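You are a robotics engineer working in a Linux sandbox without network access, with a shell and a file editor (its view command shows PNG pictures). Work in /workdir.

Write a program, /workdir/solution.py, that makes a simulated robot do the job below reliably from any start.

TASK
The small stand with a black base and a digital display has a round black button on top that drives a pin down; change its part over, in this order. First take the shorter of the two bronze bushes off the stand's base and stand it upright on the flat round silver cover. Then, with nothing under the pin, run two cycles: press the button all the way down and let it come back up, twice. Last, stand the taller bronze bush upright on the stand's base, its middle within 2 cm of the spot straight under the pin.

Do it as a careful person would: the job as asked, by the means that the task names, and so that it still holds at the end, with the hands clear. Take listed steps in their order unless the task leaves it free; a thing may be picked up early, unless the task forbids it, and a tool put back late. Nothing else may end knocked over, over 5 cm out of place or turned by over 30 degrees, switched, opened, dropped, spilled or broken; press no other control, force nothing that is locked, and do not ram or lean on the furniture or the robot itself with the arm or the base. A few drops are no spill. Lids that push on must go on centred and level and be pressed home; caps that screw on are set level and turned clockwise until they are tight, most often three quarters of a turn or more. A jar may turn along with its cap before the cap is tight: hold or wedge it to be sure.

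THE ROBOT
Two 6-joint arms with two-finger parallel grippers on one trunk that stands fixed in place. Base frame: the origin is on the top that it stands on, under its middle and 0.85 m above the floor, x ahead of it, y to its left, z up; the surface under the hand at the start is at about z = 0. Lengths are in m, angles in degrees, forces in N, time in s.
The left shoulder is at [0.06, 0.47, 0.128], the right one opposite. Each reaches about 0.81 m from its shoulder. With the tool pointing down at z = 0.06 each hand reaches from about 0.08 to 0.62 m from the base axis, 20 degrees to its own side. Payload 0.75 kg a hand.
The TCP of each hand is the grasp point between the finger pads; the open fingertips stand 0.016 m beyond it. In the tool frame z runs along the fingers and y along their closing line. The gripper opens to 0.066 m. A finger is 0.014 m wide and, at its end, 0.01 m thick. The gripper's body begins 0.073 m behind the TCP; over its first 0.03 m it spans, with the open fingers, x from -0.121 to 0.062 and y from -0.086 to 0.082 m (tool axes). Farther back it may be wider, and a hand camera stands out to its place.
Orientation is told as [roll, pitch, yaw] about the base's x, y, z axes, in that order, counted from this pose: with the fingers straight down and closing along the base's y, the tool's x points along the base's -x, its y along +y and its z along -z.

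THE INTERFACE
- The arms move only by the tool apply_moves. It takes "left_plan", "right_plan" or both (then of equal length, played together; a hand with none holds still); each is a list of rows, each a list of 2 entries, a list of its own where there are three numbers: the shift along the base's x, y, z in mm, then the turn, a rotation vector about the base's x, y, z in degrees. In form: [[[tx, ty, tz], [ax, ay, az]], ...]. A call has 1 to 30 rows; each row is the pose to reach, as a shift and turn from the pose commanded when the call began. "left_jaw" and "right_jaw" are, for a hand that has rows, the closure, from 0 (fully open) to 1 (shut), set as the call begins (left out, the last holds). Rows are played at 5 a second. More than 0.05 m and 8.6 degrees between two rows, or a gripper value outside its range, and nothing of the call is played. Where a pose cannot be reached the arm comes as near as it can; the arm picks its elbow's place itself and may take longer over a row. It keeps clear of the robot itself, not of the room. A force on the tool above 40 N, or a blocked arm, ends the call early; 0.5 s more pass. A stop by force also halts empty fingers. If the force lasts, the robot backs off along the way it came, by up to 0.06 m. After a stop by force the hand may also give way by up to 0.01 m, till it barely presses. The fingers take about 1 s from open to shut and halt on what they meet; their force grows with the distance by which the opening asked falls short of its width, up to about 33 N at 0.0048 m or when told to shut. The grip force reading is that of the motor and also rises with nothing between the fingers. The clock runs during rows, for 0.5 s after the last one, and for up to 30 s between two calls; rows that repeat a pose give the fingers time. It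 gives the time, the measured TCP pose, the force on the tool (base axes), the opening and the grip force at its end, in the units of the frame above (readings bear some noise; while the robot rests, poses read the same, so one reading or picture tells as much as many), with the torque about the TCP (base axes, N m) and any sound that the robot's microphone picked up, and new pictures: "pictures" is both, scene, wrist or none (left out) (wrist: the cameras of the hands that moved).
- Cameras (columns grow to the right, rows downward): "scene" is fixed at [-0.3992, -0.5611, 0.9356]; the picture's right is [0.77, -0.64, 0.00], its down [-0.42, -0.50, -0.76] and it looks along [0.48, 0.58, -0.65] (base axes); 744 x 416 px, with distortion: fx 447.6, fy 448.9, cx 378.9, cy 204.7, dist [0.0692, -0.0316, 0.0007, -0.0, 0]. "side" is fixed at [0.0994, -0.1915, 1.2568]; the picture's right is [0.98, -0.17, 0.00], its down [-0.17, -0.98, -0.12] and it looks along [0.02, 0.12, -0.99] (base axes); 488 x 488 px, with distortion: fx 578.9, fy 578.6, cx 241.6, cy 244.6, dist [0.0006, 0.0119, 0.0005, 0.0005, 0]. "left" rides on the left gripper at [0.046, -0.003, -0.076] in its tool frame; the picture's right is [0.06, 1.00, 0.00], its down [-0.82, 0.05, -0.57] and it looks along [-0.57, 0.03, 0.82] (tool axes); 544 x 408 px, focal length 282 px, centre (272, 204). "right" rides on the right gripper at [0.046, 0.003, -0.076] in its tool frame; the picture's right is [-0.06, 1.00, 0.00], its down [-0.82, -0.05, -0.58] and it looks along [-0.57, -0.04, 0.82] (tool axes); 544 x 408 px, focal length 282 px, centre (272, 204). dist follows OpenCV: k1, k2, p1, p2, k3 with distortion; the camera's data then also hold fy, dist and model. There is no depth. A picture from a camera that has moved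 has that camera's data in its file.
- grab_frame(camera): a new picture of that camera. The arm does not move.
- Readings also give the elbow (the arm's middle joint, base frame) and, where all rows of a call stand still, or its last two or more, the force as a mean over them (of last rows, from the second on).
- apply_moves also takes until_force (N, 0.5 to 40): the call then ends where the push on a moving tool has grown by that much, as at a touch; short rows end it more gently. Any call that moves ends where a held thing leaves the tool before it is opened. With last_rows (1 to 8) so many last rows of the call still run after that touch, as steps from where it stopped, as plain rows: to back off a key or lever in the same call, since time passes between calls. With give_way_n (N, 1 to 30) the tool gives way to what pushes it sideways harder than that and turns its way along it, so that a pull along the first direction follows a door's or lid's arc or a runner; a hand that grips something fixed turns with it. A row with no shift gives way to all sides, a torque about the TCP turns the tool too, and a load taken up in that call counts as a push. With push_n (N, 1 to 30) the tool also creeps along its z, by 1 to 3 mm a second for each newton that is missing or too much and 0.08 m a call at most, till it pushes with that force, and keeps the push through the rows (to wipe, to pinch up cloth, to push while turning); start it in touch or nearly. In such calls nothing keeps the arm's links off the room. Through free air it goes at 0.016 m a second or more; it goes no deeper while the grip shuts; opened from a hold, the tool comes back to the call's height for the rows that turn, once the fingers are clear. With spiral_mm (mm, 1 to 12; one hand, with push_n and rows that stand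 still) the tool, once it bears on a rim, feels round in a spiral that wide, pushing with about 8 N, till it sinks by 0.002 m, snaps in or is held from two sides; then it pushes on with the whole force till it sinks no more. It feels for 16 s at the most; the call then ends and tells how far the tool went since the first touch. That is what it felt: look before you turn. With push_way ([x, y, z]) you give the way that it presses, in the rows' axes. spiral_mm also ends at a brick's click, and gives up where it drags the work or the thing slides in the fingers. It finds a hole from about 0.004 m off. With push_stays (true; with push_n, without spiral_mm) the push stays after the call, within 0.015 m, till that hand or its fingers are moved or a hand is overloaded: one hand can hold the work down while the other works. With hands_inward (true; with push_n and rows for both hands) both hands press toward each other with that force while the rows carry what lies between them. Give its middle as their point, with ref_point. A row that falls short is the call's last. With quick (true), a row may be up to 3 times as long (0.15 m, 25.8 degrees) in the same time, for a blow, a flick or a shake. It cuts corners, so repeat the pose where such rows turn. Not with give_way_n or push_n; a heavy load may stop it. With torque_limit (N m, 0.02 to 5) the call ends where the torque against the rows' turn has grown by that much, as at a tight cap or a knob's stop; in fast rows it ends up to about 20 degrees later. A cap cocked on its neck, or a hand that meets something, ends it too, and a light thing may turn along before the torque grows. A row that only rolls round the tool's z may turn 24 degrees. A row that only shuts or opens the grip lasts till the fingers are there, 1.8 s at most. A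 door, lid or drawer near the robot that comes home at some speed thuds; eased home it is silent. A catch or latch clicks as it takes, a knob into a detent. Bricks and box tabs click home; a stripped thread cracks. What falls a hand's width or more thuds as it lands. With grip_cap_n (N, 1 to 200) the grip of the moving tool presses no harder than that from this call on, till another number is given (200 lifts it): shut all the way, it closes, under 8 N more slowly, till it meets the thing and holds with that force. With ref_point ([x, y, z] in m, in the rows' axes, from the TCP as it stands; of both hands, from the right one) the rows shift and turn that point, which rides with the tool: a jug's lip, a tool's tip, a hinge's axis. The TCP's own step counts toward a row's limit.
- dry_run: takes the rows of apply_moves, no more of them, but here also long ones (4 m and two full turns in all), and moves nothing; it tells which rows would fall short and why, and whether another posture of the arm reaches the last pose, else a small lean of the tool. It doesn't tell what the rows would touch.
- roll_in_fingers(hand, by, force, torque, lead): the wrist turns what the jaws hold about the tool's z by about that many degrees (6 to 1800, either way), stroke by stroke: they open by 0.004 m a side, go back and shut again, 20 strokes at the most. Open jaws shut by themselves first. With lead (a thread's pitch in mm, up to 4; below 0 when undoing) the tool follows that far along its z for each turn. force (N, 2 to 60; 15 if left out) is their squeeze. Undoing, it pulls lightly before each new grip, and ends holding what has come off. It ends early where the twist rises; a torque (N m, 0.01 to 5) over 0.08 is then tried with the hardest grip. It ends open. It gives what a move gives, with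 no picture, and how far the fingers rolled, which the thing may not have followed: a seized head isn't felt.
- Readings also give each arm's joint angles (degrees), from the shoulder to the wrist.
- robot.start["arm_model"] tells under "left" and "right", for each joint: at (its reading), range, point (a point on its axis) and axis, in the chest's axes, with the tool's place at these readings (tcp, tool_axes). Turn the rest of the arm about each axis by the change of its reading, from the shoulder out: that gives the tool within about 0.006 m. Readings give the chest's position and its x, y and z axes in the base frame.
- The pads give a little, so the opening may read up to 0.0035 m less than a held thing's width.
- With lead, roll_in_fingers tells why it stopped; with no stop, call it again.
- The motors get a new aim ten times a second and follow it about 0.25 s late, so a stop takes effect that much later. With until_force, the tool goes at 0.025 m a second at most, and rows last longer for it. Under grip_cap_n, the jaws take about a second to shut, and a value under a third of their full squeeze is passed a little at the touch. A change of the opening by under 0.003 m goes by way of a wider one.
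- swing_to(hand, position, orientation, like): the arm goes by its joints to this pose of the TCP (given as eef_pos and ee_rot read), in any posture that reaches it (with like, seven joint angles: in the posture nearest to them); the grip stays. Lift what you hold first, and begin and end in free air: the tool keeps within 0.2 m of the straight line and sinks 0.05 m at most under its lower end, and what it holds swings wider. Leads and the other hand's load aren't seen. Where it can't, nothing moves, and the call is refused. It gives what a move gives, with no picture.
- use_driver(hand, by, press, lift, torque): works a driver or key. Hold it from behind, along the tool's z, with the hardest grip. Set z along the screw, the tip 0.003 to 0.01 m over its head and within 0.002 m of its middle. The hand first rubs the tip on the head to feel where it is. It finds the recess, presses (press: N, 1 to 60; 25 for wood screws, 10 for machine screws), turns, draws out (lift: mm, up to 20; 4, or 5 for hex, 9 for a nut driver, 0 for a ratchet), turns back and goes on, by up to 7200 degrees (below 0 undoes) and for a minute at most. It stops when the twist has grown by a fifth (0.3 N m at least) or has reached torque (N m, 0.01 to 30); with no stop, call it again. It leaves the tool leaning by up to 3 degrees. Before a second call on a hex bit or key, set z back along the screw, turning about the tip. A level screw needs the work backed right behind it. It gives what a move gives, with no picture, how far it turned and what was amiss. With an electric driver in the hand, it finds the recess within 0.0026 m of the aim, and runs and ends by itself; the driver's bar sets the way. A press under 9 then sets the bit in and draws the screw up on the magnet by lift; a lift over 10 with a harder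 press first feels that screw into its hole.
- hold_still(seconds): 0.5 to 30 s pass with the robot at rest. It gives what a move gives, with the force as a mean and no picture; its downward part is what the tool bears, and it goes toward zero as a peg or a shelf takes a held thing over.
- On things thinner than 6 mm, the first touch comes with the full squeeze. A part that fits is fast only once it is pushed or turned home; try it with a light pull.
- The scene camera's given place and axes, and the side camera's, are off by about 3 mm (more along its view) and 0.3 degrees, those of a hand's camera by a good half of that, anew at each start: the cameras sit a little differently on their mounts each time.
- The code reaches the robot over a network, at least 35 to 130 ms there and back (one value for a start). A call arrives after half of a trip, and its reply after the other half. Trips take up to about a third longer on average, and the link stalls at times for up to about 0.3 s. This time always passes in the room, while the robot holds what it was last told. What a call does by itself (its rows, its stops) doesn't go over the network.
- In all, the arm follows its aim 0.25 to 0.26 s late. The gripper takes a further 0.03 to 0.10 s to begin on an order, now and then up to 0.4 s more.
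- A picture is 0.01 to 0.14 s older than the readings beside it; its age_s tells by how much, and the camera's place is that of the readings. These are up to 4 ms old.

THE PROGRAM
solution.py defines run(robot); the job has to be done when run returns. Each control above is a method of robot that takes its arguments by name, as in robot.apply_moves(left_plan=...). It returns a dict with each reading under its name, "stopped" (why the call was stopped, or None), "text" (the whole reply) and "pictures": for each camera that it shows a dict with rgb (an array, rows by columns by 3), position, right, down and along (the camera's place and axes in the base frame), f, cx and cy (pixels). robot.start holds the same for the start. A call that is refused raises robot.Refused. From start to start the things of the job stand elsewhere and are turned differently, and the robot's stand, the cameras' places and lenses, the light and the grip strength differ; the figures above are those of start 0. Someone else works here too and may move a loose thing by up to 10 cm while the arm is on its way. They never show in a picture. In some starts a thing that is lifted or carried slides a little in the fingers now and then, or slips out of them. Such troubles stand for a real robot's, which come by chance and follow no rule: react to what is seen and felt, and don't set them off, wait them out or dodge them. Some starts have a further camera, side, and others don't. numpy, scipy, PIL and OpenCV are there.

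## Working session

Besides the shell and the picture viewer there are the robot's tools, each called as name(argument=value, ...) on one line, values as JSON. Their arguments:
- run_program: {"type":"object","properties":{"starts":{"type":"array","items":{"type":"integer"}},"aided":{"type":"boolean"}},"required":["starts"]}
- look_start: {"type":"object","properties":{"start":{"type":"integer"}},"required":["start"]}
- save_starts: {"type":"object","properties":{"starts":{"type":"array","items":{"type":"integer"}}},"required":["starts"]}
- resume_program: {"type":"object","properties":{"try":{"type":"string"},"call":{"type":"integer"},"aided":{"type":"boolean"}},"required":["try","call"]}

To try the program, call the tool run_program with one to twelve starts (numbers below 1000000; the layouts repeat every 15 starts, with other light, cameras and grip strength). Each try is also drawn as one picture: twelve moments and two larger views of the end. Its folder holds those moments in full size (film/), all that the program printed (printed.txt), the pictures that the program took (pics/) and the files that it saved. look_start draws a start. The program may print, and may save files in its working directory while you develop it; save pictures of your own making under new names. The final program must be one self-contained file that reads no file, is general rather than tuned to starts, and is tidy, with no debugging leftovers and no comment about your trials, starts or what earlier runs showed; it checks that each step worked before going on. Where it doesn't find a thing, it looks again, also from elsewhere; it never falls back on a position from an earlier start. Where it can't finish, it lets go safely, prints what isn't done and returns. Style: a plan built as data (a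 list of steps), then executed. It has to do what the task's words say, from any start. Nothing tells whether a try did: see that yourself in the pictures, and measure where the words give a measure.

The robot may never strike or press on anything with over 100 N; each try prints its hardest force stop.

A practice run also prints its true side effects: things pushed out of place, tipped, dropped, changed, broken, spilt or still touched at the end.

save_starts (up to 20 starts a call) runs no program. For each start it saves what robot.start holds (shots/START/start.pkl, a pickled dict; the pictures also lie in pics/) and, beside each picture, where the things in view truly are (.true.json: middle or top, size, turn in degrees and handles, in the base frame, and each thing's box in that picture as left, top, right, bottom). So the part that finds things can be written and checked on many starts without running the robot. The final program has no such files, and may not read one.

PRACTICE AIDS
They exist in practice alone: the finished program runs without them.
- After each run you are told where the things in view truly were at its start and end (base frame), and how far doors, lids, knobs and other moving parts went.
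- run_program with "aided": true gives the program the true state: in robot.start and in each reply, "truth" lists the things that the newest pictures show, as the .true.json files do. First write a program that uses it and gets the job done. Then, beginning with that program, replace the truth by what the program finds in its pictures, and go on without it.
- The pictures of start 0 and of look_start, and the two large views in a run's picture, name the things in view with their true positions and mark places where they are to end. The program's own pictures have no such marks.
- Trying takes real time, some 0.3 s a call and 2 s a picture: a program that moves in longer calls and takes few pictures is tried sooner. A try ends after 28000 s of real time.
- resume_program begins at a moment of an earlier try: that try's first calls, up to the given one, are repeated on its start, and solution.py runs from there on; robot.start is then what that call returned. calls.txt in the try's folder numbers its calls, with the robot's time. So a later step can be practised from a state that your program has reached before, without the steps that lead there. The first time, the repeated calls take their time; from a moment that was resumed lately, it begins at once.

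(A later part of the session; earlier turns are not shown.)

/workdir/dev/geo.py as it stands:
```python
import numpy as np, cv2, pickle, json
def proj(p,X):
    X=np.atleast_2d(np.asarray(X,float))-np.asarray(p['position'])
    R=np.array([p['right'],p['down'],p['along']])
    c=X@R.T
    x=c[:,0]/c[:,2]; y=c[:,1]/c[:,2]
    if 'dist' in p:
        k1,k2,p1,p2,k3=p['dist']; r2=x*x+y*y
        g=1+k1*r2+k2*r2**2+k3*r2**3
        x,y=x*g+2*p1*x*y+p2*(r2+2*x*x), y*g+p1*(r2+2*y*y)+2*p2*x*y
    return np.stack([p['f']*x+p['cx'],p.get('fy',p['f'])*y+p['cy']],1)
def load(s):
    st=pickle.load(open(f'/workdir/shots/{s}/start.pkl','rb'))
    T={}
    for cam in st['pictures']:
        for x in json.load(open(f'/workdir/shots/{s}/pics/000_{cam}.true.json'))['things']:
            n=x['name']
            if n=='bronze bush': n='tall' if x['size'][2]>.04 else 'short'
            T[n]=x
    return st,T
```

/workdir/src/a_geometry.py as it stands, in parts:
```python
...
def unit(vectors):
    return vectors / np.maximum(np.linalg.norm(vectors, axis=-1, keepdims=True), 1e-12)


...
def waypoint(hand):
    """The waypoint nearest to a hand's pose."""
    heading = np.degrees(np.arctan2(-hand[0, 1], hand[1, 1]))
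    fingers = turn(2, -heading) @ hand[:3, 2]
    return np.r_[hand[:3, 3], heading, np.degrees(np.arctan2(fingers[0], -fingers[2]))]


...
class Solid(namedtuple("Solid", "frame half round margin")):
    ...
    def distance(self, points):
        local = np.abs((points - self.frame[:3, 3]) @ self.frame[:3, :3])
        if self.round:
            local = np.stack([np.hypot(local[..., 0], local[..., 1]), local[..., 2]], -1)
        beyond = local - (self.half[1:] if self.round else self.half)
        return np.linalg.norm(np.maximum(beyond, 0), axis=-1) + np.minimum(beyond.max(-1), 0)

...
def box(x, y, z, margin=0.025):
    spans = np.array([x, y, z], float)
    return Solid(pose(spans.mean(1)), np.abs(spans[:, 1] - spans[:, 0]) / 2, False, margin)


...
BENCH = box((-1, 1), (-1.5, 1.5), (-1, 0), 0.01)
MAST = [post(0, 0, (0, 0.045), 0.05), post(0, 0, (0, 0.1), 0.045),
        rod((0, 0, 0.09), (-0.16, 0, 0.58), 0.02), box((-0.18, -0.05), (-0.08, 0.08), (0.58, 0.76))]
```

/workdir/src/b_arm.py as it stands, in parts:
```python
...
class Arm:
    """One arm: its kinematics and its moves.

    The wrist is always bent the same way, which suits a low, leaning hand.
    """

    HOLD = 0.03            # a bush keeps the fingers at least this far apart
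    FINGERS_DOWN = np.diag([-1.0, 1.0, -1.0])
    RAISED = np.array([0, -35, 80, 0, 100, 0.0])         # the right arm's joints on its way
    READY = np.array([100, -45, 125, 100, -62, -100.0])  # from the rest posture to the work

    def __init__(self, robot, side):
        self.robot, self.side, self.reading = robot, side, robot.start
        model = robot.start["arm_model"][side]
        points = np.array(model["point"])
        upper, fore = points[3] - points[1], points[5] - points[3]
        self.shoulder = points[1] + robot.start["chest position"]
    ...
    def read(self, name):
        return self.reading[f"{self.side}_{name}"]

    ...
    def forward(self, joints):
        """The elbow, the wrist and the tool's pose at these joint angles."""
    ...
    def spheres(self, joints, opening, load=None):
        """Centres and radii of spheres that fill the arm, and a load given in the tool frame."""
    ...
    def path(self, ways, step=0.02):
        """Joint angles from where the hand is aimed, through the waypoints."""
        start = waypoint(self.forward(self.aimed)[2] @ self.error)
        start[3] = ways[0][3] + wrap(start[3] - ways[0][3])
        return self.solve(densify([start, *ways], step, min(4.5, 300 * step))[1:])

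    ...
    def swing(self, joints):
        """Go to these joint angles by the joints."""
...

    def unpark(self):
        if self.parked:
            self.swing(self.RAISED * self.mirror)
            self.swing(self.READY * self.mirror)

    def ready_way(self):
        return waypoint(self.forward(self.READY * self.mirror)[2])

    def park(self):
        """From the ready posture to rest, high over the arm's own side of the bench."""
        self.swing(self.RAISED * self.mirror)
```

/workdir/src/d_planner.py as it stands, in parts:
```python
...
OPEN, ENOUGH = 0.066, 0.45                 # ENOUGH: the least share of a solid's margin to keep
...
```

```bash
cd /workdir; cat > dev/t_sw.py <<'E'
import sys,pickle,types,time; sys.path.insert(0,'dev')
exec(open('src/a_geometry.py').read()+open('src/b_arm.py').read()+open('src/d_planner.py').read())
from geo import load
np.set_printoptions(suppress=True,linewidth=200,precision=3)
st,T=load(0); rb=types.SimpleNamespace(start=st); a=Arm(rb,'right')
sol=[BENCH,*MAST,box((.3,.55),(-.36,.4),(0,.31)),box((.24,.54),(-1,1),(0,.21))]
def chk(*pts):
  for p,q in zip(pts,pts[1:]):
    J=np.linspace(p,q,25); c,r=a.spheres(J,OPEN); d=[(s.distance(c)-r).min() for s in sol]
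    tcp=a.forward(J)[2][:,:3,3]; dev=np.linalg.norm(np.cross(tcp-tcp[0],unit(tcp[-1]-tcp[0])),axis=1).max()
    print(np.array(d),'dev %.3f'%dev,'sink %.3f'%(min(tcp[0,2],tcp[-1,2])-tcp[:,2].min()),tcp[-1], np.linalg.norm(tcp-np.linspace(tcp[0],tcp[-1],25),axis=1).max())
  print()
chk(a.home,a.RAISED,a.READY)
chk(a.home,a.RAISED,[50,-40,105,50,-30,-50],a.READY)
chk(a.home,[0,-35,80,0,60,0],[50,-40,105,50,-30,-50],a.READY)
chk(a.home,[20,-35,85,20,50,-20],[60,-40,110,60,-35,-60],a.READY)
print(a.ready_way())
E
python3 dev/t_sw.py
```

```text
[0.21  0.433 0.418 0.402 0.371 0.069 0.101] dev 0.008 sink 0.000 [ 0.264 -0.47   0.456] 0.009057460246900547
[0.2   0.402 0.356 0.251 0.2   0.128 0.139] dev 0.173 sink 0.000 [ 0.193 -0.22   0.421] 0.20366860573570192

[0.21  0.433 0.418 0.402 0.371 0.069 0.101] dev 0.008 sink 0.000 [ 0.264 -0.47   0.456] 0.009057460246900547
[0.205 0.433 0.418 0.402 0.294 0.153 0.189] dev 0.078 sink 0.000 [ 0.282 -0.324  0.654] 0.1116785501916299
[0.2   0.402 0.356 0.251 0.221 0.128 0.139] dev 0.021 sink 0.000 [ 0.193 -0.22   0.421] 0.029495888978825574

[0.21  0.433 0.418 0.402 0.371 0.069 0.101] dev 0.036 sink 0.000 [ 0.342 -0.47   0.568] 0.040821372440257915
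[0.205 0.433 0.418 0.402 0.299 0.231 0.189] dev 0.040 sink 0.000 [ 0.282 -0.324  0.654] 0.08029731308754304
[0.2   0.402 0.356 0.251 0.221 0.128 0.139] dev 0.021 sink 0.000 [ 0.193 -0.22   0.421] 0.029495888978825574

[0.21  0.439 0.422 0.415 0.335 0.049 0.101] dev 0.052 sink 0.000 [ 0.322 -0.319  0.573] 0.054603881234668875
[0.205 0.449 0.434 0.373 0.273 0.21  0.181] dev 0.027 sink 0.000 [ 0.281 -0.287  0.609] 0.06299161960110357
[0.2   0.402 0.356 0.251 0.22  0.128 0.139] dev 0.013 sink 0.000 [ 0.193 -0.22   0.421] 0.018384093169528517

[ 0.193 -0.22   0.421 39.104 86.016]
```

```bash
cd /workdir; python3 - <<'E'
p='src/b_arm.py'; s=open(p).read()
a=s.index("    RAISED ="); b=s.index("\n",s.index("    READY ="))+1
s=s[:a]+'''    UNFOLDING = np.array([[0, -35, 80, 0, 100, 0],           # the right arm's joints at rest,
                          [50, -40, 105, 50, -30, -50],      # on the way,
                          [100, -45, 125, 100, -62, -100]])  # and ready for work
'''+s[b:]
s=s[:s.index("    def unpark")]+'''    def unpark(self):
        if self.parked:
            for joints in self.UNFOLDING:
                self.swing(joints * self.mirror)

    def ready_way(self):
        return waypoint(self.forward(self.UNFOLDING[-1] * self.mirror)[2])

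    def park(self):
        """From the ready posture to rest, high over the arm's own side of the bench."""
        for joints in self.UNFOLDING[-2::-1]:
            self.swing(joints * self.mirror)
'''
open(p,'w').write(s)
E
cat src/a_geometry.py src/b_arm.py src/d_planner.py dev/e_truth.py > solution.py
```

```text
(no output)
```

run_program(starts=[1], aided=true)

```text
start 1: the program crashed; ended at 1 s after 2 calls; force stops 0; side effects: none; picture: runs/007_start1/film.png
truly, at the start (base frame, m): bronze bush middle [0.33, -0.284, 0.061], turned -90.0 degrees; bearing cover middle [0.152, -0.283, 0.006], turned -146.0 degrees; gauge plunger middle [0.333, -0.284, 0.203], slid to -0.0 (shut 0.0, open 0.07); bronze bush middle [0.135, -0.099, 0.025], turned -42.0 degrees; gauge table top [0.333, -0.284, 0.045], turned 180.0 degrees; metal ring middle [0.39, 0.55, 0.135], turned -86.0 degrees; twenty-sixth bench conveyor roller middle [0.39, 0.461, 0.044], turned to 0.0 degrees (shut 0.0, open 360.0); twenty-fifth bench conveyor roller middle [0.39, 0.507, 0.044], turned to 0.0 degrees (shut 0.0, open 360.0); twenty-seventh bench conveyor roller middle [0.39, 0.415, 0.044], turned to 0.0 degrees (shut 0.0, open 360.0); twenty-fourth bench conveyor roller middle [0.39, 0.553, 0.044], turned to 0.0 degrees (shut 0.0, open 360.0); twenty-eighth bench conveyor roller middle [0.39, 0.37, 0.044], turned to 0.0 degrees (shut 0.0, open 360.0); metal ring middle [0.39, 0.225, 0.135], turned -100.0 degrees; twenty-third bench conveyor roller middle [0.39, 0.598, 0.044], turned to 0.0 degrees (shut 0.0, open 360.0); twenty-ninth bench conveyor roller middle [0.39, 0.324, 0.044], turned to -0.0 degrees (shut 0.0, open 360.0); height gauge middle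 [0.38, -0.284, 0.143], turned -90.0 degrees; twenty-second bench conveyor roller middle [0.39, 0.644, 0.044], turned to 0.0 degrees (shut 0.0, open 360.0)
truly, at the end (base frame, m): bronze bush middle [0.33, -0.284, 0.061], turned -90.0 degrees; bearing cover middle [0.152, -0.283, 0.006], turned -146.0 degrees; gauge plunger middle [0.333, -0.284, 0.203], slid to -0.0 (shut 0.0, open 0.07); bronze bush middle [0.135, -0.099, 0.025], turned -42.0 degrees; gauge table top [0.333, -0.284, 0.045], turned 180.0 degrees; metal ring middle [0.39, 0.55, 0.135], turned -86.0 degrees; twenty-sixth bench conveyor roller middle [0.39, 0.461, 0.044], turned to 0.0 degrees (shut 0.0, open 360.0); twenty-fifth bench conveyor roller middle [0.39, 0.507, 0.044], turned to 0.0 degrees (shut 0.0, open 360.0); twenty-seventh bench conveyor roller middle [0.39, 0.415, 0.044], turned to 0.0 degrees (shut 0.0, open 360.0); twenty-fourth bench conveyor roller middle [0.39, 0.553, 0.044], turned to 0.0 degrees (shut 0.0, open 360.0); twenty-eighth bench conveyor roller middle [0.39, 0.37, 0.044], turned to 0.0 degrees (shut 0.0, open 360.0); metal ring middle [0.39, 0.225, 0.135], turned -100.0 degrees; twenty-third bench conveyor roller middle [0.39, 0.598, 0.044], turned to 0.0 degrees (shut 0.0, open 360.0); twenty-ninth bench conveyor roller middle [0.39, 0.324, 0.044], turned to -0.0 degrees (shut 0.0, open 360.0); twenty-second bench conveyor roller middle [0.39, 0.644, 0.044], turned to 0.0 degrees (shut 0.0, open 360.0); thirtieth bench conveyor roller middle [0.39, 0.278, 0.044], turned to -0.0 degrees (shut 0.0, open 360.0)
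truly, parts that move: gauge plunger slides from 0 (shut) to 70 (open) mm: -0 at the start, -0 to -0 on the way, -0 at the end; twenty-sixth bench conveyor roller turns from 0 (shut) to 360 (open) degrees: 0 at the start, 0 to 0 on the way, 0 at the end; twenty-fifth bench conveyor roller turns from 0 (shut) to 360 (open) degrees: 0 at the start, 0 to 0 on the way, 0 at the end; twenty-seventh bench conveyor roller turns from 0 (shut) to 360 (open) degrees: 0 at the start, 0 to 0 on the way, 0 at the end; twenty-fourth bench conveyor roller turns from 0 (shut) to 360 (open) degrees: 0 at the start, 0 to 0 on the way, 0 at the end; twenty-eighth bench conveyor roller turns from 0 (shut) to 360 (open) degrees: 0 at the start, 0 to 0 on the way, 0 at the end; twenty-third bench conveyor roller turns from 0 (shut) to 360 (open) degrees: 0 at the start, 0 to 0 on the way, 0 at the end; twenty-ninth bench conveyor roller turns from 0 (shut) to 360 (open) degrees: -0 at the start, -0 to -0 on the way, -0 at the end
plan 0.9899393286446823 right [ 0.33  -0.284  0.066  0.    63.   ] [ 1.52e-01 -2.83e-01  3.30e-02  0.00e+00  6.30e+01]
Traceback (most recent call last):
  File "solution.py", line 518, in run
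    j.move('short','cover',COVER_TOP); j.press(); j.move('tall','stand',BASE_TOP)
    ~~~~~~^^^^^^^^^^^^^^^^^^^^^^^^^^^
  File "solution.py", line 492, in move
    a.unpark()
    ~~~~~~~~^^
  File "solution.py", line 372, in unpark
    self.swing(joints * self.mirror)
    ~~~~~~~~~~^^^^^^^^^^^^^^^^^^^^^^
  File "solution.py", line 360, in swing
    self.reading = self.robot.swing_to(
                   ~~~~~~~~~~~~~~~~~~~^
Refused: it found no way there; nothing moved
```

```bash
cd /workdir; ls; cat src/a_geometry.py
```

```text
dev
pics
runs
shots
solution.py
src
start0
"""Change the part over on the height gauge.

The fixed cameras find the stand, the cover and the two bushes. The hand comes
in leaning, so that it passes under the gauge's head, and its own camera
measures where it truly is before each grasp, press and release.
Lengths are in metres and angles in degrees; a pose is a 4 x 4 matrix.
"""
import itertools
from collections import namedtuple

import cv2
import numpy as np
from scipy.spatial.transform import Rotation

# --------------------------------------------------------------------- parts

BUSH_RADIUS = 0.02
BUSH_HEIGHT = {"short": 0.032, "tall": 0.05}
GRIP_HEIGHT = {"short": 0.021, "tall": 0.032}   # of the TCP over the bush's foot
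COVER_RADIUS, COVER_TOP = 0.07, 0.012
BASE_TOP, BUTTON_TOP, STROKE = 0.045, 0.309, 0.07


class Trouble(Exception):
    """A step did not go as it should."""


# ------------------------------------------------------------------ geometry

def turn(axis, degrees):
    """Rotation matrices about a coordinate axis (0, 1 or 2)."""
    angle = np.radians(degrees)
    i, j = (axis + 1) % 3, (axis + 2) % 3
    matrix = np.zeros(np.shape(angle) + (3, 3))
    matrix[..., axis, axis] = 1
    matrix[..., i, i] = matrix[..., j, j] = np.cos(angle)
    matrix[..., j, i] = np.sin(angle)
    matrix[..., i, j] = -np.sin(angle)
    return matrix


def pose(position=(0, 0, 0), rotation=np.eye(3)):
    position = np.asarray(position, float)
    matrix = np.zeros(position.shape[:-1] + (4, 4))
    matrix[..., :3, :3], matrix[..., :3, 3], matrix[..., 3, 3] = rotation, position, 1
    return matrix


def carry(frame, points):
    """Points given in a frame, as seen from outside it."""
    return points @ np.swapaxes(frame[..., :3, :3], -1, -2) + frame[..., None, :3, 3]


def unit(vectors):
    return vectors / np.maximum(np.linalg.norm(vectors, axis=-1, keepdims=True), 1e-12)


def wrap(degrees):
    return (degrees + 180) % 360 - 180


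def apart(first, second):
    """Distance over the bench between two poses."""
    return np.linalg.norm(first[:2, 3] - second[:2, 3])


def hand_pose(ways):
    """Poses of waypoints [x, y, z, heading, lean]; lean 0 is fingers down, 90 level."""
    ways = np.asarray(ways, float)
    return pose(ways[..., :3], turn(2, ways[..., 3]) @ turn(1, 180 - ways[..., 4]))


def waypoint(hand):
    """The waypoint nearest to a hand's pose."""
    heading = np.degrees(np.arctan2(-hand[0, 1], hand[1, 1]))
    fingers = turn(2, -heading) @ hand[:3, 2]
    return np.r_[hand[:3, 3], heading, np.degrees(np.arctan2(fingers[0], -fingers[2]))]


def shifted(way, back=0.0, up=0.0, lean=0.0):
    """A waypoint drawn back against its heading, raised and leant further."""
    heading = np.radians(way[3])
    return way + [-back * np.cos(heading), -back * np.sin(heading), up, 0, lean]


def densify(ways, step=0.02, degrees=5.0):
    """The waypoints with others between them, no more than a step apart."""
    dense = [ways[0]]
    for start, end in zip(ways, ways[1:]):
        change = end - start
        count = max(np.linalg.norm(change[:3]) / step, np.linalg.norm(change[3:]) / degrees, 1)
        dense.extend(np.linspace(start, end, int(np.ceil(count)) + 1)[1:])
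    return np.array(dense)


class Solid(namedtuple("Solid", "frame half round margin")):
    """A box or a cylinder about its frame's z, and the room to leave around it."""

    def moved(self, frame):
        return self._replace(frame=frame @ self.frame)

    def distance(self, points):
        local = np.abs((points - self.frame[:3, 3]) @ self.frame[:3, :3])
        if self.round:
            local = np.stack([np.hypot(local[..., 0], local[..., 1]), local[..., 2]], -1)
        beyond = local - (self.half[1:] if self.round else self.half)
        return np.linalg.norm(np.maximum(beyond, 0), axis=-1) + np.minimum(beyond.max(-1), 0)

    def hides(self, eye, points):
        """Which of the points lie behind this solid, as seen from the eye."""
        eye, points = [(p - self.frame[:3, 3]) @ self.frame[:3, :3] for p in (eye, points)]
        rays = points - eye + 1e-12
        ends = np.sort([(side * self.half - eye) / rays for side in (-1, 1)], axis=0)
        enter, leave = ends[0].max(-1), ends[1].min(-1)
        if self.round:
            square = (rays[..., :2] ** 2).sum(-1)
            middle = -(rays[..., :2] @ eye[:2]) / square
            chord = middle ** 2 - (eye[:2] @ eye[:2] - self.half[0] ** 2) / square
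            reach = np.sign(chord) * np.sqrt(np.abs(chord))
            enter, leave = np.maximum(enter, middle - reach), np.minimum(leave, middle + reach)
        return (np.minimum(leave, 1) - np.maximum(enter, 0)) * np.linalg.norm(rays, axis=-1) > 0.003


def box(x, y, z, margin=0.025):
    spans = np.array([x, y, z], float)
    return Solid(pose(spans.mean(1)), np.abs(spans[:, 1] - spans[:, 0]) / 2, False, margin)


def post(x, y, z, radius, margin=0.025):
    return box((x - radius, x + radius), (y - radius, y + radius), z, margin)._replace(round=True)


def rod(start, end, radius, margin=0.025):
    start, end = np.asarray(start, float), np.asarray(end, float)
    along = unit(end - start)
    across = unit(np.cross(along, np.eye(3)[np.argmin(np.abs(along))]))
    frame = pose((start + end) / 2, np.stack([across, np.cross(along, across), along], 1))
    return Solid(frame, np.array([radius, radius, np.linalg.norm(end - start) / 2]), True, margin)


def stand_parts(pressed=0.0):
    """The stand, from the bench under its pin; x runs from the display to the column."""
    return {
        "base": box((-0.068, 0.162), (-0.08, 0.08), (0, BASE_TOP), 0.014),
        "column": post(0.124, 0, (BASE_TOP, 0.285), 0.014),
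        "bracket": box((0.016, 0.14), (-0.018, 0.018), (0.177, 0.205)),
        "head": box((-0.018, 0.016), (-0.04, 0.04), (0.161, 0.221), 0.018),
        "foot": post(0, 0, (0.115 - pressed, 0.121 - pressed), 0.022, 0.01),
        "pin": post(0, 0, (0.121 - pressed, 0.297 - pressed), 0.004),
        "button": post(0, 0, (0.297 - pressed, BUTTON_TOP - pressed), 0.014, 0.018),
    }


def bush_solid(name):
    """A bush, from its middle."""
    return post(0, 0, np.array([-0.5, 0.5]) * BUSH_HEIGHT[name], BUSH_RADIUS, 0.02)


COVER = post(0, 0, (0, COVER_TOP), COVER_RADIUS, 0.014)
BENCH = box((-1, 1), (-1.5, 1.5), (-1, 0), 0.01)
MAST = [post(0, 0, (0, 0.045), 0.05), post(0, 0, (0, 0.1), 0.045),
        rod((0, 0, 0.09), (-0.16, 0, 0.58), 0.02), box((-0.18, -0.05), (-0.08, 0.08), (0.58, 0.76))]
```

```bash
cd /workdir; cat src/b_arm.py
```

```text
# ---------------------------------------------------------------------- arms

def hand_spheres(opening):
    """Spheres [x, y, z, radius] in the tool frame that fill the gripper and wrist."""
    spheres = [(0.051, 0, -0.087, 0.011), (0.03, 0, -0.092, 0.01), (0, 0, -0.12, 0.033),
               (0, 0, -0.16, 0.034), (0, 0, -0.2, 0.036), (-0.05, 0, -0.13, 0.015)]
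    for side in (-1, 1):
        spheres += [(-0.105, side * 0.011, -0.112, 0.015), (-0.08, side * 0.011, -0.125, 0.015),
                    (0, side * (opening / 2 + 0.003), 0.011, 0.004)]
        for edge in (-1, 1):
            spheres += [(edge * x, side * (opening / 2 + y), z, radius) for x, y, z, radius in
                        ((0.006, 0.006, -0.01, 0.007), (0.012, 0.011, -0.032, 0.01),
                         (0.018, 0.015, -0.057, 0.012))]
            spheres += [(edge * 0.014, side * y, -0.09, 0.015) for y in (0.014, 0.042, 0.068)]
    return np.array(spheres)


class Arm:
    """One arm: its kinematics and its moves.

    The wrist is always bent the same way, which suits a low, leaning hand.
    """

    HOLD = 0.03            # a bush keeps the fingers at least this far apart
    FINGERS_DOWN = np.diag([-1.0, 1.0, -1.0])
    UNFOLDING = np.array([[0, -35, 80, 0, 100, 0],           # the right arm's joints at rest,
                          [50, -40, 105, 50, -30, -50],      # on the way,
                          [100, -45, 125, 100, -62, -100]])  # and ready for work

    def __init__(self, robot, side):
        self.robot, self.side, self.reading = robot, side, robot.start
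        model = robot.start["arm_model"][side]
        points = np.array(model["point"])
        upper, fore = points[3] - points[1], points[5] - points[3]
        self.shoulder = points[1] + robot.start["chest position"]
        self.lengths = [np.linalg.norm(v) for v in (upper, fore, model["tcp"] - points[5])]
        self.crook = np.degrees(np.arctan2(upper[0], upper[2])) - model["at"][1]
        self.mirror = np.sign(model["axis"][0][2]) ** np.array([1, 0, 0, 1, 0, 1])
        self.limits = np.delete(model["range"], 2, 0)
        self.home = self.joints()
        self.aimed, self.moving = self.home, np.zeros(6)
        self.error = pose()    # the true tool frame within the frame that is read
        self.parked = True

    def read(self, name):
        return self.reading[f"{self.side}_{name}"]

    def joints(self):
        return np.delete(self.read("joint angles"), 2) * self.mirror

    def read_pose(self):
        rotation = Rotation.from_euler("xyz", self.read("ee_rot"), degrees=True).as_matrix()
        return pose(self.read("eef_pos"), rotation @ self.FINGERS_DOWN)

    def pose(self):
        return self.read_pose() @ self.error

    def holds(self):
        return self.HOLD < self.read("opening") < 2 * BUSH_RADIUS + 0.014

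    def forward(self, joints):
        """The elbow, the wrist and the tool's pose at these joint angles."""
        q = np.moveaxis(joints, -1, 0)
        swivel = turn(2, q[0])
        forearm = swivel @ turn(1, q[1] + q[2])
        tool = forearm @ turn(2, q[3]) @ turn(1, q[4]) @ turn(2, q[5])
        elbow = self.shoulder + self.lengths[0] * (swivel @ turn(1, q[1] + self.crook))[..., 2]
        wrist = elbow + self.lengths[1] * forearm[..., 2]
        return elbow, wrist, pose(wrist + self.lengths[2] * tool[..., 2], tool)

    def inverse(self, poses):
        """Joint angles for tool poses; not a number where they are out of reach."""
        upper, fore, tool = self.lengths
        x, y, z = np.moveaxis(poses[..., :3, 3] - tool * poses[..., :3, 2] - self.shoulder, -1, 0)
        span = np.sqrt(x * x + y * y + z * z)
        span = np.where((span > 0.05) & (span < upper + fore - 0.002), span, np.nan)
        swivel, slope = np.degrees([np.arctan2(y, x), np.arctan2(np.hypot(x, y), z)])
        raised, dropped = [np.degrees(np.arccos((a * a + span * span - b * b) / (2 * a * span)))
                           for a, b in ((upper, fore), (fore, upper))]
        forearm = turn(2, swivel) @ turn(1, slope + dropped)
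        wrist = np.swapaxes(forearm, -1, -2) @ poses[..., :3, :3]
        angles = np.degrees([np.arctan2(-wrist[..., 1, 2], -wrist[..., 0, 2]),
                             -np.arccos(np.clip(wrist[..., 2, 2], -1, 1)),
                             np.arctan2(-wrist[..., 2, 1], wrist[..., 2, 0])])
        return np.stack([swivel, slope - raised - self.crook, raised + dropped + self.crook, *angles], -1)

    def ease(self, joints):
        """1 or more where a path keeps well off the arm's limits, 0 or less where it fails."""
        if np.isnan(joints).any() or np.abs(np.diff(joints, axis=0)).max(initial=0) > 40:
            return -1.0
        play = np.minimum(joints - self.limits[:, 0], self.limits[:, 1] - joints).min()
        bent_wrist = -joints[:, 4].max()
        bent_elbow = joints[:, 2].min() - self.crook
        return min(play / 15, (bent_wrist - 6) / 20, (bent_elbow - 15) / 30)

    def spheres(self, joints, opening, load=None):
        """Centres and radii of spheres that fill the arm, and a load given in the tool frame."""
        elbow, wrist, tool = self.forward(joints)
        hand = hand_spheres(opening)
        if load is not None:
            hand = np.vstack([hand, load])
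        links = [elbow + share * (wrist - elbow) for share in np.linspace(0, 0.88, 8)]
        links += [elbow + share * (self.shoulder - elbow) for share in (0.2, 0.4, 0.6)]
        radii = np.r_[hand[:, 3], 0.05, 0.045, [0.03] * 9]
        return np.concatenate([carry(tool, hand[:, :3]), np.stack(links, -2)], -2), radii

    def commanded(self, joints, moving):
        """The pose to command so that the soft joints come to rest at these angles.

        Each joint sags under the weight it bears, and trails by its friction.
        """
        elbow, wrist, tool = self.forward(joints)
        weight = tool[..., :3, 3] - 0.1 * tool[..., :3, 2]
        swivel = turn(2, joints[..., 0])
        forearm = swivel @ turn(1, joints[..., 1] + joints[..., 2]) @ turn(2, joints[..., 3])
        lever = [-np.cross(axis, weight - point)[..., 2] for axis, point in
                 ((swivel[..., 1], self.shoulder), (forearm[..., 2], wrist), (forearm[..., 1], wrist))]
        sag, lag = np.zeros(joints.shape), np.full(joints.shape, 0.22)
        sag[..., 1], sag[..., 2], sag[..., 3], sag[..., 4] = 2.7 * lever[0], 0.3, 4 * lever[1], 3 * lever[2]
        lag[..., 1], lag[..., 2] = 0.35 + 1.5 * np.abs(lever[0]), 0.45
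        return self.forward(joints - sag + lag * moving)[2]

    def rows(self, path):
        """Rows for a path of joint angles, and the way each joint last moves on it."""
        base = self.commanded(self.aimed, self.moving)
        rows, moving, last = [], self.moving, self.aimed
        for joints in path:
            changed = np.abs(joints - last) > 0.15
            moving = np.where(changed, np.sign(joints - last), moving)
            last = np.where(changed, joints, last)
            aim = self.commanded(joints, moving)
            rotation = Rotation.from_matrix(aim[:3, :3] @ base[:3, :3].T).as_rotvec(degrees=True)
            rows.append([(1000 * (aim[:3, 3] - base[:3, 3])).tolist(), rotation.tolist()])
        return rows, moving

    def solve(self, ways):
        return self.inverse(hand_pose(ways) @ np.linalg.inv(self.error))

    def path(self, ways, step=0.02):
        """Joint angles from where the hand is aimed, through the waypoints."""
        start = waypoint(self.forward(self.aimed)[2] @ self.error)
        start[3] = ways[0][3] + wrap(start[3] - ways[0][3])
        return self.solve(densify([start, *ways], step, min(4.5, 300 * step))[1:])

    def may_go(self, ways):
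        """Whether the robot's own check lets the hand pass through the waypoints."""
        path = self.path(ways)
        rows, _ = self.rows(path[np.unique(np.linspace(0, len(path) - 1, 30).astype(int))])
        try:
            return "short" not in self.robot.dry_run(**{f"{self.side}_plan": rows})["text"]
        except self.robot.Refused:
            return False

    def send(self, rows, **options):
        self.reading = self.robot.apply_moves(**{f"{self.side}_plan": rows}, **options)
        if self.reading["stopped"]:
            self.take_stock()
            self.moving = np.zeros(6)
            raise Trouble(f"the {self.side} hand was stopped: {self.reading['stopped']}")

    def take_stock(self):
        """Count the next move from where the arm has got to."""
        self.aimed = self.joints() if self.parked else self.inverse(self.read_pose())

    def go(self, *ways, step=0.02, touching=False):
        """Move through the waypoints; returns by how much the hand is off the last one."""
        path = self.path(ways, step)
        if np.isnan(path).any():
            raise Trouble(f"the {self.side} hand cannot reach that far")
        for part in np.array_split(path, int(np.ceil(len(path) / 29))):
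            rows, self.moving = self.rows(part)
            self.aimed = part[-1]
            self.send(rows + rows[-1:])
        miss = self.pose()[:3, 3] - ways[-1][:3]
        if not touching:
            self.take_stock()
        return miss

    def reach(self, *ways, step=0.008, within=0.002):
        """Move through the waypoints and settle on the last."""
        miss = self.go(*ways, step=step)
        for _ in range(3):
            if np.linalg.norm(miss) < within or np.linalg.norm(miss) > 0.012:
                break
            miss = self.go(ways[-1], step=step)
        if np.linalg.norm(miss) > 0.012:
            raise Trouble(f"the {self.side} hand fell {np.linalg.norm(miss):.3f} m short")

    def grip(self, closure):
        self.send([[[0, 0, 0], [0, 0, 0]]] * 7, **{f"{self.side}_jaw": closure})

    def swing(self, joints):
        """Go to these joint angles by the joints."""
        aim = self.forward(joints)[2]
        angles = Rotation.from_matrix(aim[:3, :3] @ self.FINGERS_DOWN).as_euler("xyz", degrees=True)
        self.reading = self.robot.swing_to(
            hand=self.side, position=aim[:3, 3].tolist(), orientation=angles.tolist(),
            like=np.insert(joints * self.mirror, 2, 0).tolist())
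        self.parked = self.joints()[4] > 0
        self.moving = np.sign(joints - self.aimed)
        self.take_stock()
        if self.reading["stopped"] or np.abs(self.joints() - joints).max() > 10:
            raise Trouble(f"the {self.side} arm did not finish its swing")

    def unpark(self):
        if self.parked:
            for joints in self.UNFOLDING:
                self.swing(joints * self.mirror)

    def ready_way(self):
        return waypoint(self.forward(self.UNFOLDING[-1] * self.mirror)[2])

    def park(self):
        """From the ready posture to rest, high over the arm's own side of the bench."""
        for joints in self.UNFOLDING[-2::-1]:
            self.swing(joints * self.mirror)
```

```bash
cd /workdir; cat src/d_planner.py; cat dev/e_truth.py; cat dev/geo.py; cat dev/t_plan.py; ls runs
```

```text
# ------------------------------------------------------------------ planning

LEAN = 63.0            # passes under the head, yet keeps the hand's camera off the bench
PRESS_LEAN = 50.0
FINGERTIP = np.array([0.006, 0, 0.016])    # the edge of the shut fingers that presses
OPEN, ENOUGH = 0.066, 0.45                 # ENOUGH: the least share of a solid's margin to keep


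def lane(way):
    """The way in to a grasp or release: far look, near look, just above, there."""
    return [shifted(way, 0.1, 0.055, -10), shifted(way, 0.055, 0.012), shifted(way, 0, 0.008), way]


def press_lane(stand, heading):
    """The way in to the button: look, behind and above, just above, pressed home."""
    way = np.r_[stand[:2, 3], BUTTON_TOP, heading, PRESS_LEAN]
    way[:3] -= hand_pose(way)[:3, :3] @ FINGERTIP
    return [shifted(way, 0.1, -0.045), shifted(way, 0.06, 0.02), shifted(way, 0, 0.02),
            shifted(way, 0, -STROKE)]


def load_spheres(name, held):
    """The rims of a bush that lies at this pose in the tool frame."""
    ring = (BUSH_RADIUS - 0.004) * turn(2, np.arange(0, 360, 45))[..., 0]
    rims = np.vstack([ring + [0, 0, end * (BUSH_HEIGHT[name] / 2 - 0.004)] for end in (-1, 1)])
    return np.c_[carry(held, rims), np.full(len(rims), 0.004)]


def clearance(arm, joints, solids, opening=OPEN, load=None):
    """The least share of its margin that a path leaves to any solid or limit, up to 1."""
    least = min(arm.ease(joints), 1.0)
    if least > 0:
        centres, radii = arm.spheres(joints, opening, load)
        least = min(least, *((s.distance(centres) - radii).min() / s.margin for s in solids))
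    return least


def ranked(arm, lanes, solids, heading, opening=OPEN):
    """The passable lanes with their merit, best first: roomy, and near the wished heading."""
    found = []
    for ways in lanes:
        joints = arm.solve(densify(ways))
        room = clearance(arm, joints, solids, opening)
        if room >= ENOUGH:
            found.append((room + 0.1 * min(arm.ease(joints), 1.5)
                          - abs(wrap(ways[-1][3] - heading)) / 400, ways))
    return sorted(found, key=lambda entry: -entry[0])


def routes(arm, start, end, solids, opening=OPEN, load=None):
    """Passable routes between two waypoints: the roomy ones first, of these the low and direct."""
    ends = min(clearance(arm, arm.solve([way]), solids, opening, load) for way in (start, end))
    tight = []
    for rise, bulge, spin in itertools.product(
            (None, 0, 0.03, 0.07, 0.12, 0.2, 0.3), (0, 0.06, -0.06, 0.12), (0, 1)):
        change = wrap(end[3] - start[3])
        goal = np.r_[end[:3], start[3] + change - spin * np.copysign(360, change), end[4]]
        ways = [(start + goal) / 2 + [bulge, 0, 0, 0, 0], goal]
        if rise is not None:
            ways = [np.r_[way[:2], max(start[2], end[2]) + rise, way[3:]] for way in [start, *ways]] + [goal]
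        room = clearance(arm, arm.solve(densify([start, *ways])), solids, opening, load)
        if room >= max(0.9 * ends, 0.05):
            yield ways
        elif room >= min(ENOUGH, 0.9 * ends) and room > 0:
            tight.append((room, ways))
    yield from (ways for _, ways in sorted(tight, key=lambda entry: -entry[0]))

import pickle
class Job:
    def __init__(s,robot):
        s.robot=robot; s.arms=[Arm(robot,x) for x in('right','left')]; s.log=[]; s.w={}; s.see(robot.start)
    def see(s,r):
        for t in r.get('truth',[]):
            n=t['name']
            if n=='bronze bush': s.w['tall' if max(t['size'])>.045 else 'short']=pose(t['centre'])
            if n=='bearing cover': s.w['cover']=pose([*t['centre'][:2],0])
            if n=='gauge table': s.w['stand']=pose([*t['top'][:2],0])
            if n=='metal ring': s.cy=min(getattr(s,'cy',9),t['centre'][1]-.238)
    def solids(s,skip=()):
        cy=s.cy; S=s.w['stand']
        f=[BENCH,*MAST,box((.18,.575),(cy-.036,cy+.07),(0,.09)),box((.19,.59),(cy+.06,1),(0,.08)),box((.24,.54),(cy+.09,1),(0,.21)),box((.185,.57),(-1,S[1,3]-.2),(0,.062))]
        for a in s.arms: f+=[post(*a.shoulder[:2],(0,.02),.11),post(*a.shoulder[:2],(0,.075),.065)]
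        f+=[p.moved(S) for k,p in stand_parts().items() if k not in skip]+[COVER.moved(s.w['cover'])]
        return f+[bush_solid(n).moved(s.w[n]) for n in('short','tall') if n not in skip]
    def look(s,a,tag,cams=None):
        for c in cams or [a.side]:
            r=s.robot.grab_frame(camera=c); s.see(r)
            s.log.append(dict(tag=tag,cam=c,side=a.side,pic=r['pictures'][c],truth=r.get('truth'),w=dict(s.w),read={k:v for k,v in a.reading.items() if k not in('pictures','text','truth')}))
        print('look',tag,np.round(waypoint(a.pose()),3),a.read('opening'),{k:np.round(v[:3,3],3).tolist() for k,v in s.w.items()})
    def travel(s,a,end,skip=(),opening=OPEN,load=None):
        a.unpark()
        for ways in routes(a,waypoint(a.pose()),end,s.solids(skip),opening,load):
            if a.may_go(ways):
                m=a.go(*ways); print('travel',len(ways),np.round(m*1000,1)); return
            print('refused')
        raise Trouble('no route')
    def reach(s,a,*ways):
        t=a.reading['time_s']; a.reach(*ways); print('reach',np.round((a.pose()[:3,3]-ways[-1][:3])*1000,1),round(a.reading['time_s']-t,1))
    def move(s,name,goal,z):
        best=None; P=s.w[name][:3,3]; G=s.w[goal][:3,3]
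        for a in s.arms:
            hs=lambda st:range(-40,41,5) if st else range(-180,180,10)
            A=ranked(a,[lane(np.array([*P[:2],P[2]-BUSH_HEIGHT[name]/2+GRIP_HEIGHT[name],h,LEAN])) for h in hs(name=='short')],s.solids([name]),0)
            B=ranked(a,[lane(np.array([*G[:2],z+GRIP_HEIGHT[name],h,LEAN])) for h in hs(name=='tall')],s.solids([name]),0)
            if A and B and (best is None or min(A[0][0],B[0][0])>best[0]+.05): best=(min(A[0][0],B[0][0]),a,A[0][1],B[0][1])
        if best is None: raise Trouble('no plan')
        m,a,A,B=best; print('plan',m,a.side,A[-1],B[-1])
        for o in s.arms:
            if o is not a and not o.parked: s.travel(o,o.ready_way()); o.park()
        a.unpark()
        a.grip(0); s.travel(a,A[0]); s.look(a,name+'_pick_far',[a.side,'scene','side'])
        if np.linalg.norm(s.w[name][:3,3]-P)>.004: print('MOVED'); return s.move(name,goal,z)
        s.reach(a,A[1]); s.look(a,name+'_pick_near')
        s.reach(a,A[2],A[3]); a.grip(1); s.look(a,name+'_held')
        s.reach(a,A[2],A[1]); s.look(a,name+'_out'); a.go(A[0])
        load=load_spheres(name,np.linalg.inv(hand_pose(A[3]))@pose(P))
        s.travel(a,B[0],[name],.04,load); s.look(a,name+'_put_far',[a.side,'scene','side'])
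        B=lane(np.r_[s.w[goal][:2,3],B[3][2:]])
        s.reach(a,B[1]); s.look(a,name+'_put_near'); s.reach(a,B[2]); s.look(a,name+'_put_over')
        for d in (0,.003,.006):
            m=a.go(shifted(B[3],0,-d),step=.004,touching=True); print('down',d,np.round(m*1000,1),a.read('ft_force'))
        a.grip(0); s.look(a,name+'_released'); s.reach(a,B[2],B[1]); a.go(B[0]); s.look(a,name+'_done',[a.side,'scene','side'])
    def press(s):
        r=[(ranked(a,[press_lane(s.w['stand'],h) for h in range(-60,61,10)],s.solids(['pin','button']),0,0),a) for a in s.arms]
        r=[(x[0][0]+.2*(not a.parked),x[0][1],a) for x,a in r if x]; m,L,a=max(r,key=lambda t:t[0]); print('press',m,a.side,L[-1])
        s.travel(a,L[0]); s.look(a,'press_look'); a.grip(1); a.go(L[1]); s.reach(a,L[2]); s.look(a,'press_over')
        for k in range(2):
            for d in ((.02,0,-.02,-.04,-.06,-.065,-.07,-.075,-.08) if k==0 else (-.08,)):
                m=a.go(shifted(L[3],0,STROKE+d),step=.008,touching=True); print('press',d,np.round(m*1000,1),a.read('ft_force'))
                if d in(-.04,-.08): s.look(a,'pressed')
            s.reach(a,L[2]); s.look(a,'press_up')
        a.go(L[1],L[0]); a.grip(0); s.look(a,'press_done')
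def run(robot):
    j=Job(robot)
    try:
        j.move('short','cover',COVER_TOP); j.press(); j.move('tall','stand',BASE_TOP)
    except Trouble as e: print('TROUBLE',e)
    finally: pickle.dump(j.log,open('log.pkl','wb'))
import numpy as np, cv2, pickle, json
def proj(p,X):
    X=np.atleast_2d(np.asarray(X,float))-np.asarray(p['position'])
    R=np.array([p['right'],p['down'],p['along']])
    c=X@R.T
    x=c[:,0]/c[:,2]; y=c[:,1]/c[:,2]
    if 'dist' in p:
        k1,k2,p1,p2,k3=p['dist']; r2=x*x+y*y
        g=1+k1*r2+k2*r2**2+k3*r2**3
        x,y=x*g+2*p1*x*y+p2*(r2+2*x*x), y*g+p1*(r2+2*y*y)+2*p2*x*y
    return np.stack([p['f']*x+p['cx'],p.get('fy',p['f'])*y+p['cy']],1)
def load(s):
    st=pickle.load(open(f'/workdir/shots/{s}/start.pkl','rb'))
    T={}
    for cam in st['pictures']:
        for x in json.load(open(f'/workdir/shots/{s}/pics/000_{cam}.true.json'))['things']:
            n=x['name']
            if n=='bronze bush': n='tall' if x['size'][2]>.04 else 'short'
            T[n]=x
    return st,T
import sys,pickle,types,time; sys.path.insert(0,'dev')
exec(open('src/a_geometry.py').read()+open('src/b_arm.py').read()+open('src/d_planner.py').read())
from geo import load
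np.set_printoptions(suppress=True,linewidth=200,precision=3)
ring=[.325,.225,.325,.325,.425,.325,.425,.475,.425,.225,.375,.325,.425,.325,.225]
for s in range(15):
    st,T=load(s); rb=types.SimpleNamespace(start=st); arms=[Arm(rb,x) for x in('right','left')]
    S=pose([*T['gauge table']['top'][:2],0]); C=pose([*T['bearing cover']['centre'][:2],0]); B=pose(T['tall']['centre'])
    cy=ring[s]-.238
    fixed=[BENCH,*MAST,box((.18,.575),(cy-.036,cy+.07),(0,.09)),box((.19,.59),(cy+.06,1),(0,.08)),box((.24,.54),(cy+.09,1),(0,.21)),box((.185,.57),(-1,S[1,3]-.2),(0,.062))]
    for a in arms: fixed+=[post(*a.shoulder[:2],(0,.02),.11),post(*a.shoulder[:2],(0,.075),.065),box((-.14,0),(a.shoulder[1]-.05,a.shoulder[1]+.05),(0,.075))]
    base=fixed+[p.moved(S) for p in stand_parts().values()]+[COVER.moved(C)]
    tall=[bush_solid('tall').moved(B)]; short=[bush_solid('short').moved(C@pose([0,0,.028]))]
    t=time.time(); out=[]
    for a in arms:
        def best(x,y,z,sol,hs):
            r=ranked(a,[lane(np.array([x,y,z,h,LEAN])) for h in hs],sol,0)
            return '%4.0f:%.2f(%d)'%(r[0][1][-1][3],r[0][0],len(r)) if r else '     --     '
        sh=range(-40,41,5); al=range(-180,180,10)
        r=ranked(a,[press_lane(S,h)[:3] for h in range(-60,61,10)],base,0,0)
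        out.append(' '.join([a.side[0],best(S[0,3]-.003,S[1,3],.064,base+tall,sh),best(*C[:2,3],.031,base+tall,al),'|',best(*B[:2,3],.031,base+short,al),best(*S[:2,3],.076,base+short,sh),'| %4.0f:%.2f'%(r[0][1][-1][3],r[0][0]) if r else '| --']))
    print(s,*out,round(time.time()-t,1))
    def why(a,ways,sol):
        j=a.solve(densify(ways)); e=a.ease(j)
        if e<=-1: return 'X'
        c,r=a.spheres(j,OPEN); d=[((q.distance(c)-r)/q.margin) for q in sol]; k=int(np.argmin([x.min() for x in d])); i=np.unravel_index(d[k].argmin(),d[k].shape)
        play=np.minimum(j-a.limits[:,0],a.limits[:,1]-j).min(0)
        return 'ease %.2f (play j%d %.0f, wr %.0f, elb %.0f) room %.2f solid %d at %s sph %d pt %d'%(e,play.argmin(),play.min(),-j[:,4].max(),j[:,2].min(),d[k].min(),k,sol[k].frame[:3,3],i[1],i[0])
    if s==0: print(why(arms[0],lane(np.array([S[0,3]-.003,S[1,3],.064,0,LEAN])),base),why(arms[0],lane(np.array([*C[:2,3],.031,20,LEAN])),base),sep='\n')
    if s==9:
        for h in range(0,180,20): print(h,why(arms[0],lane(np.array([*B[:2,3],.031,h,LEAN])),base+short))
    if s==6:
        for h in range(0,180,20): print(h,why(arms[0],lane(np.array([*C[:2,3],.031,h,LEAN])),base+tall))
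    if s==0:
        for h in range(0,-180,-20): print(h,why(arms[1],lane(np.array([*B[:2,3],.031,h,LEAN])),base+short))
003_start0
004_start0
005_start12
005_start4
005_start8
006_start1
007_start1
```

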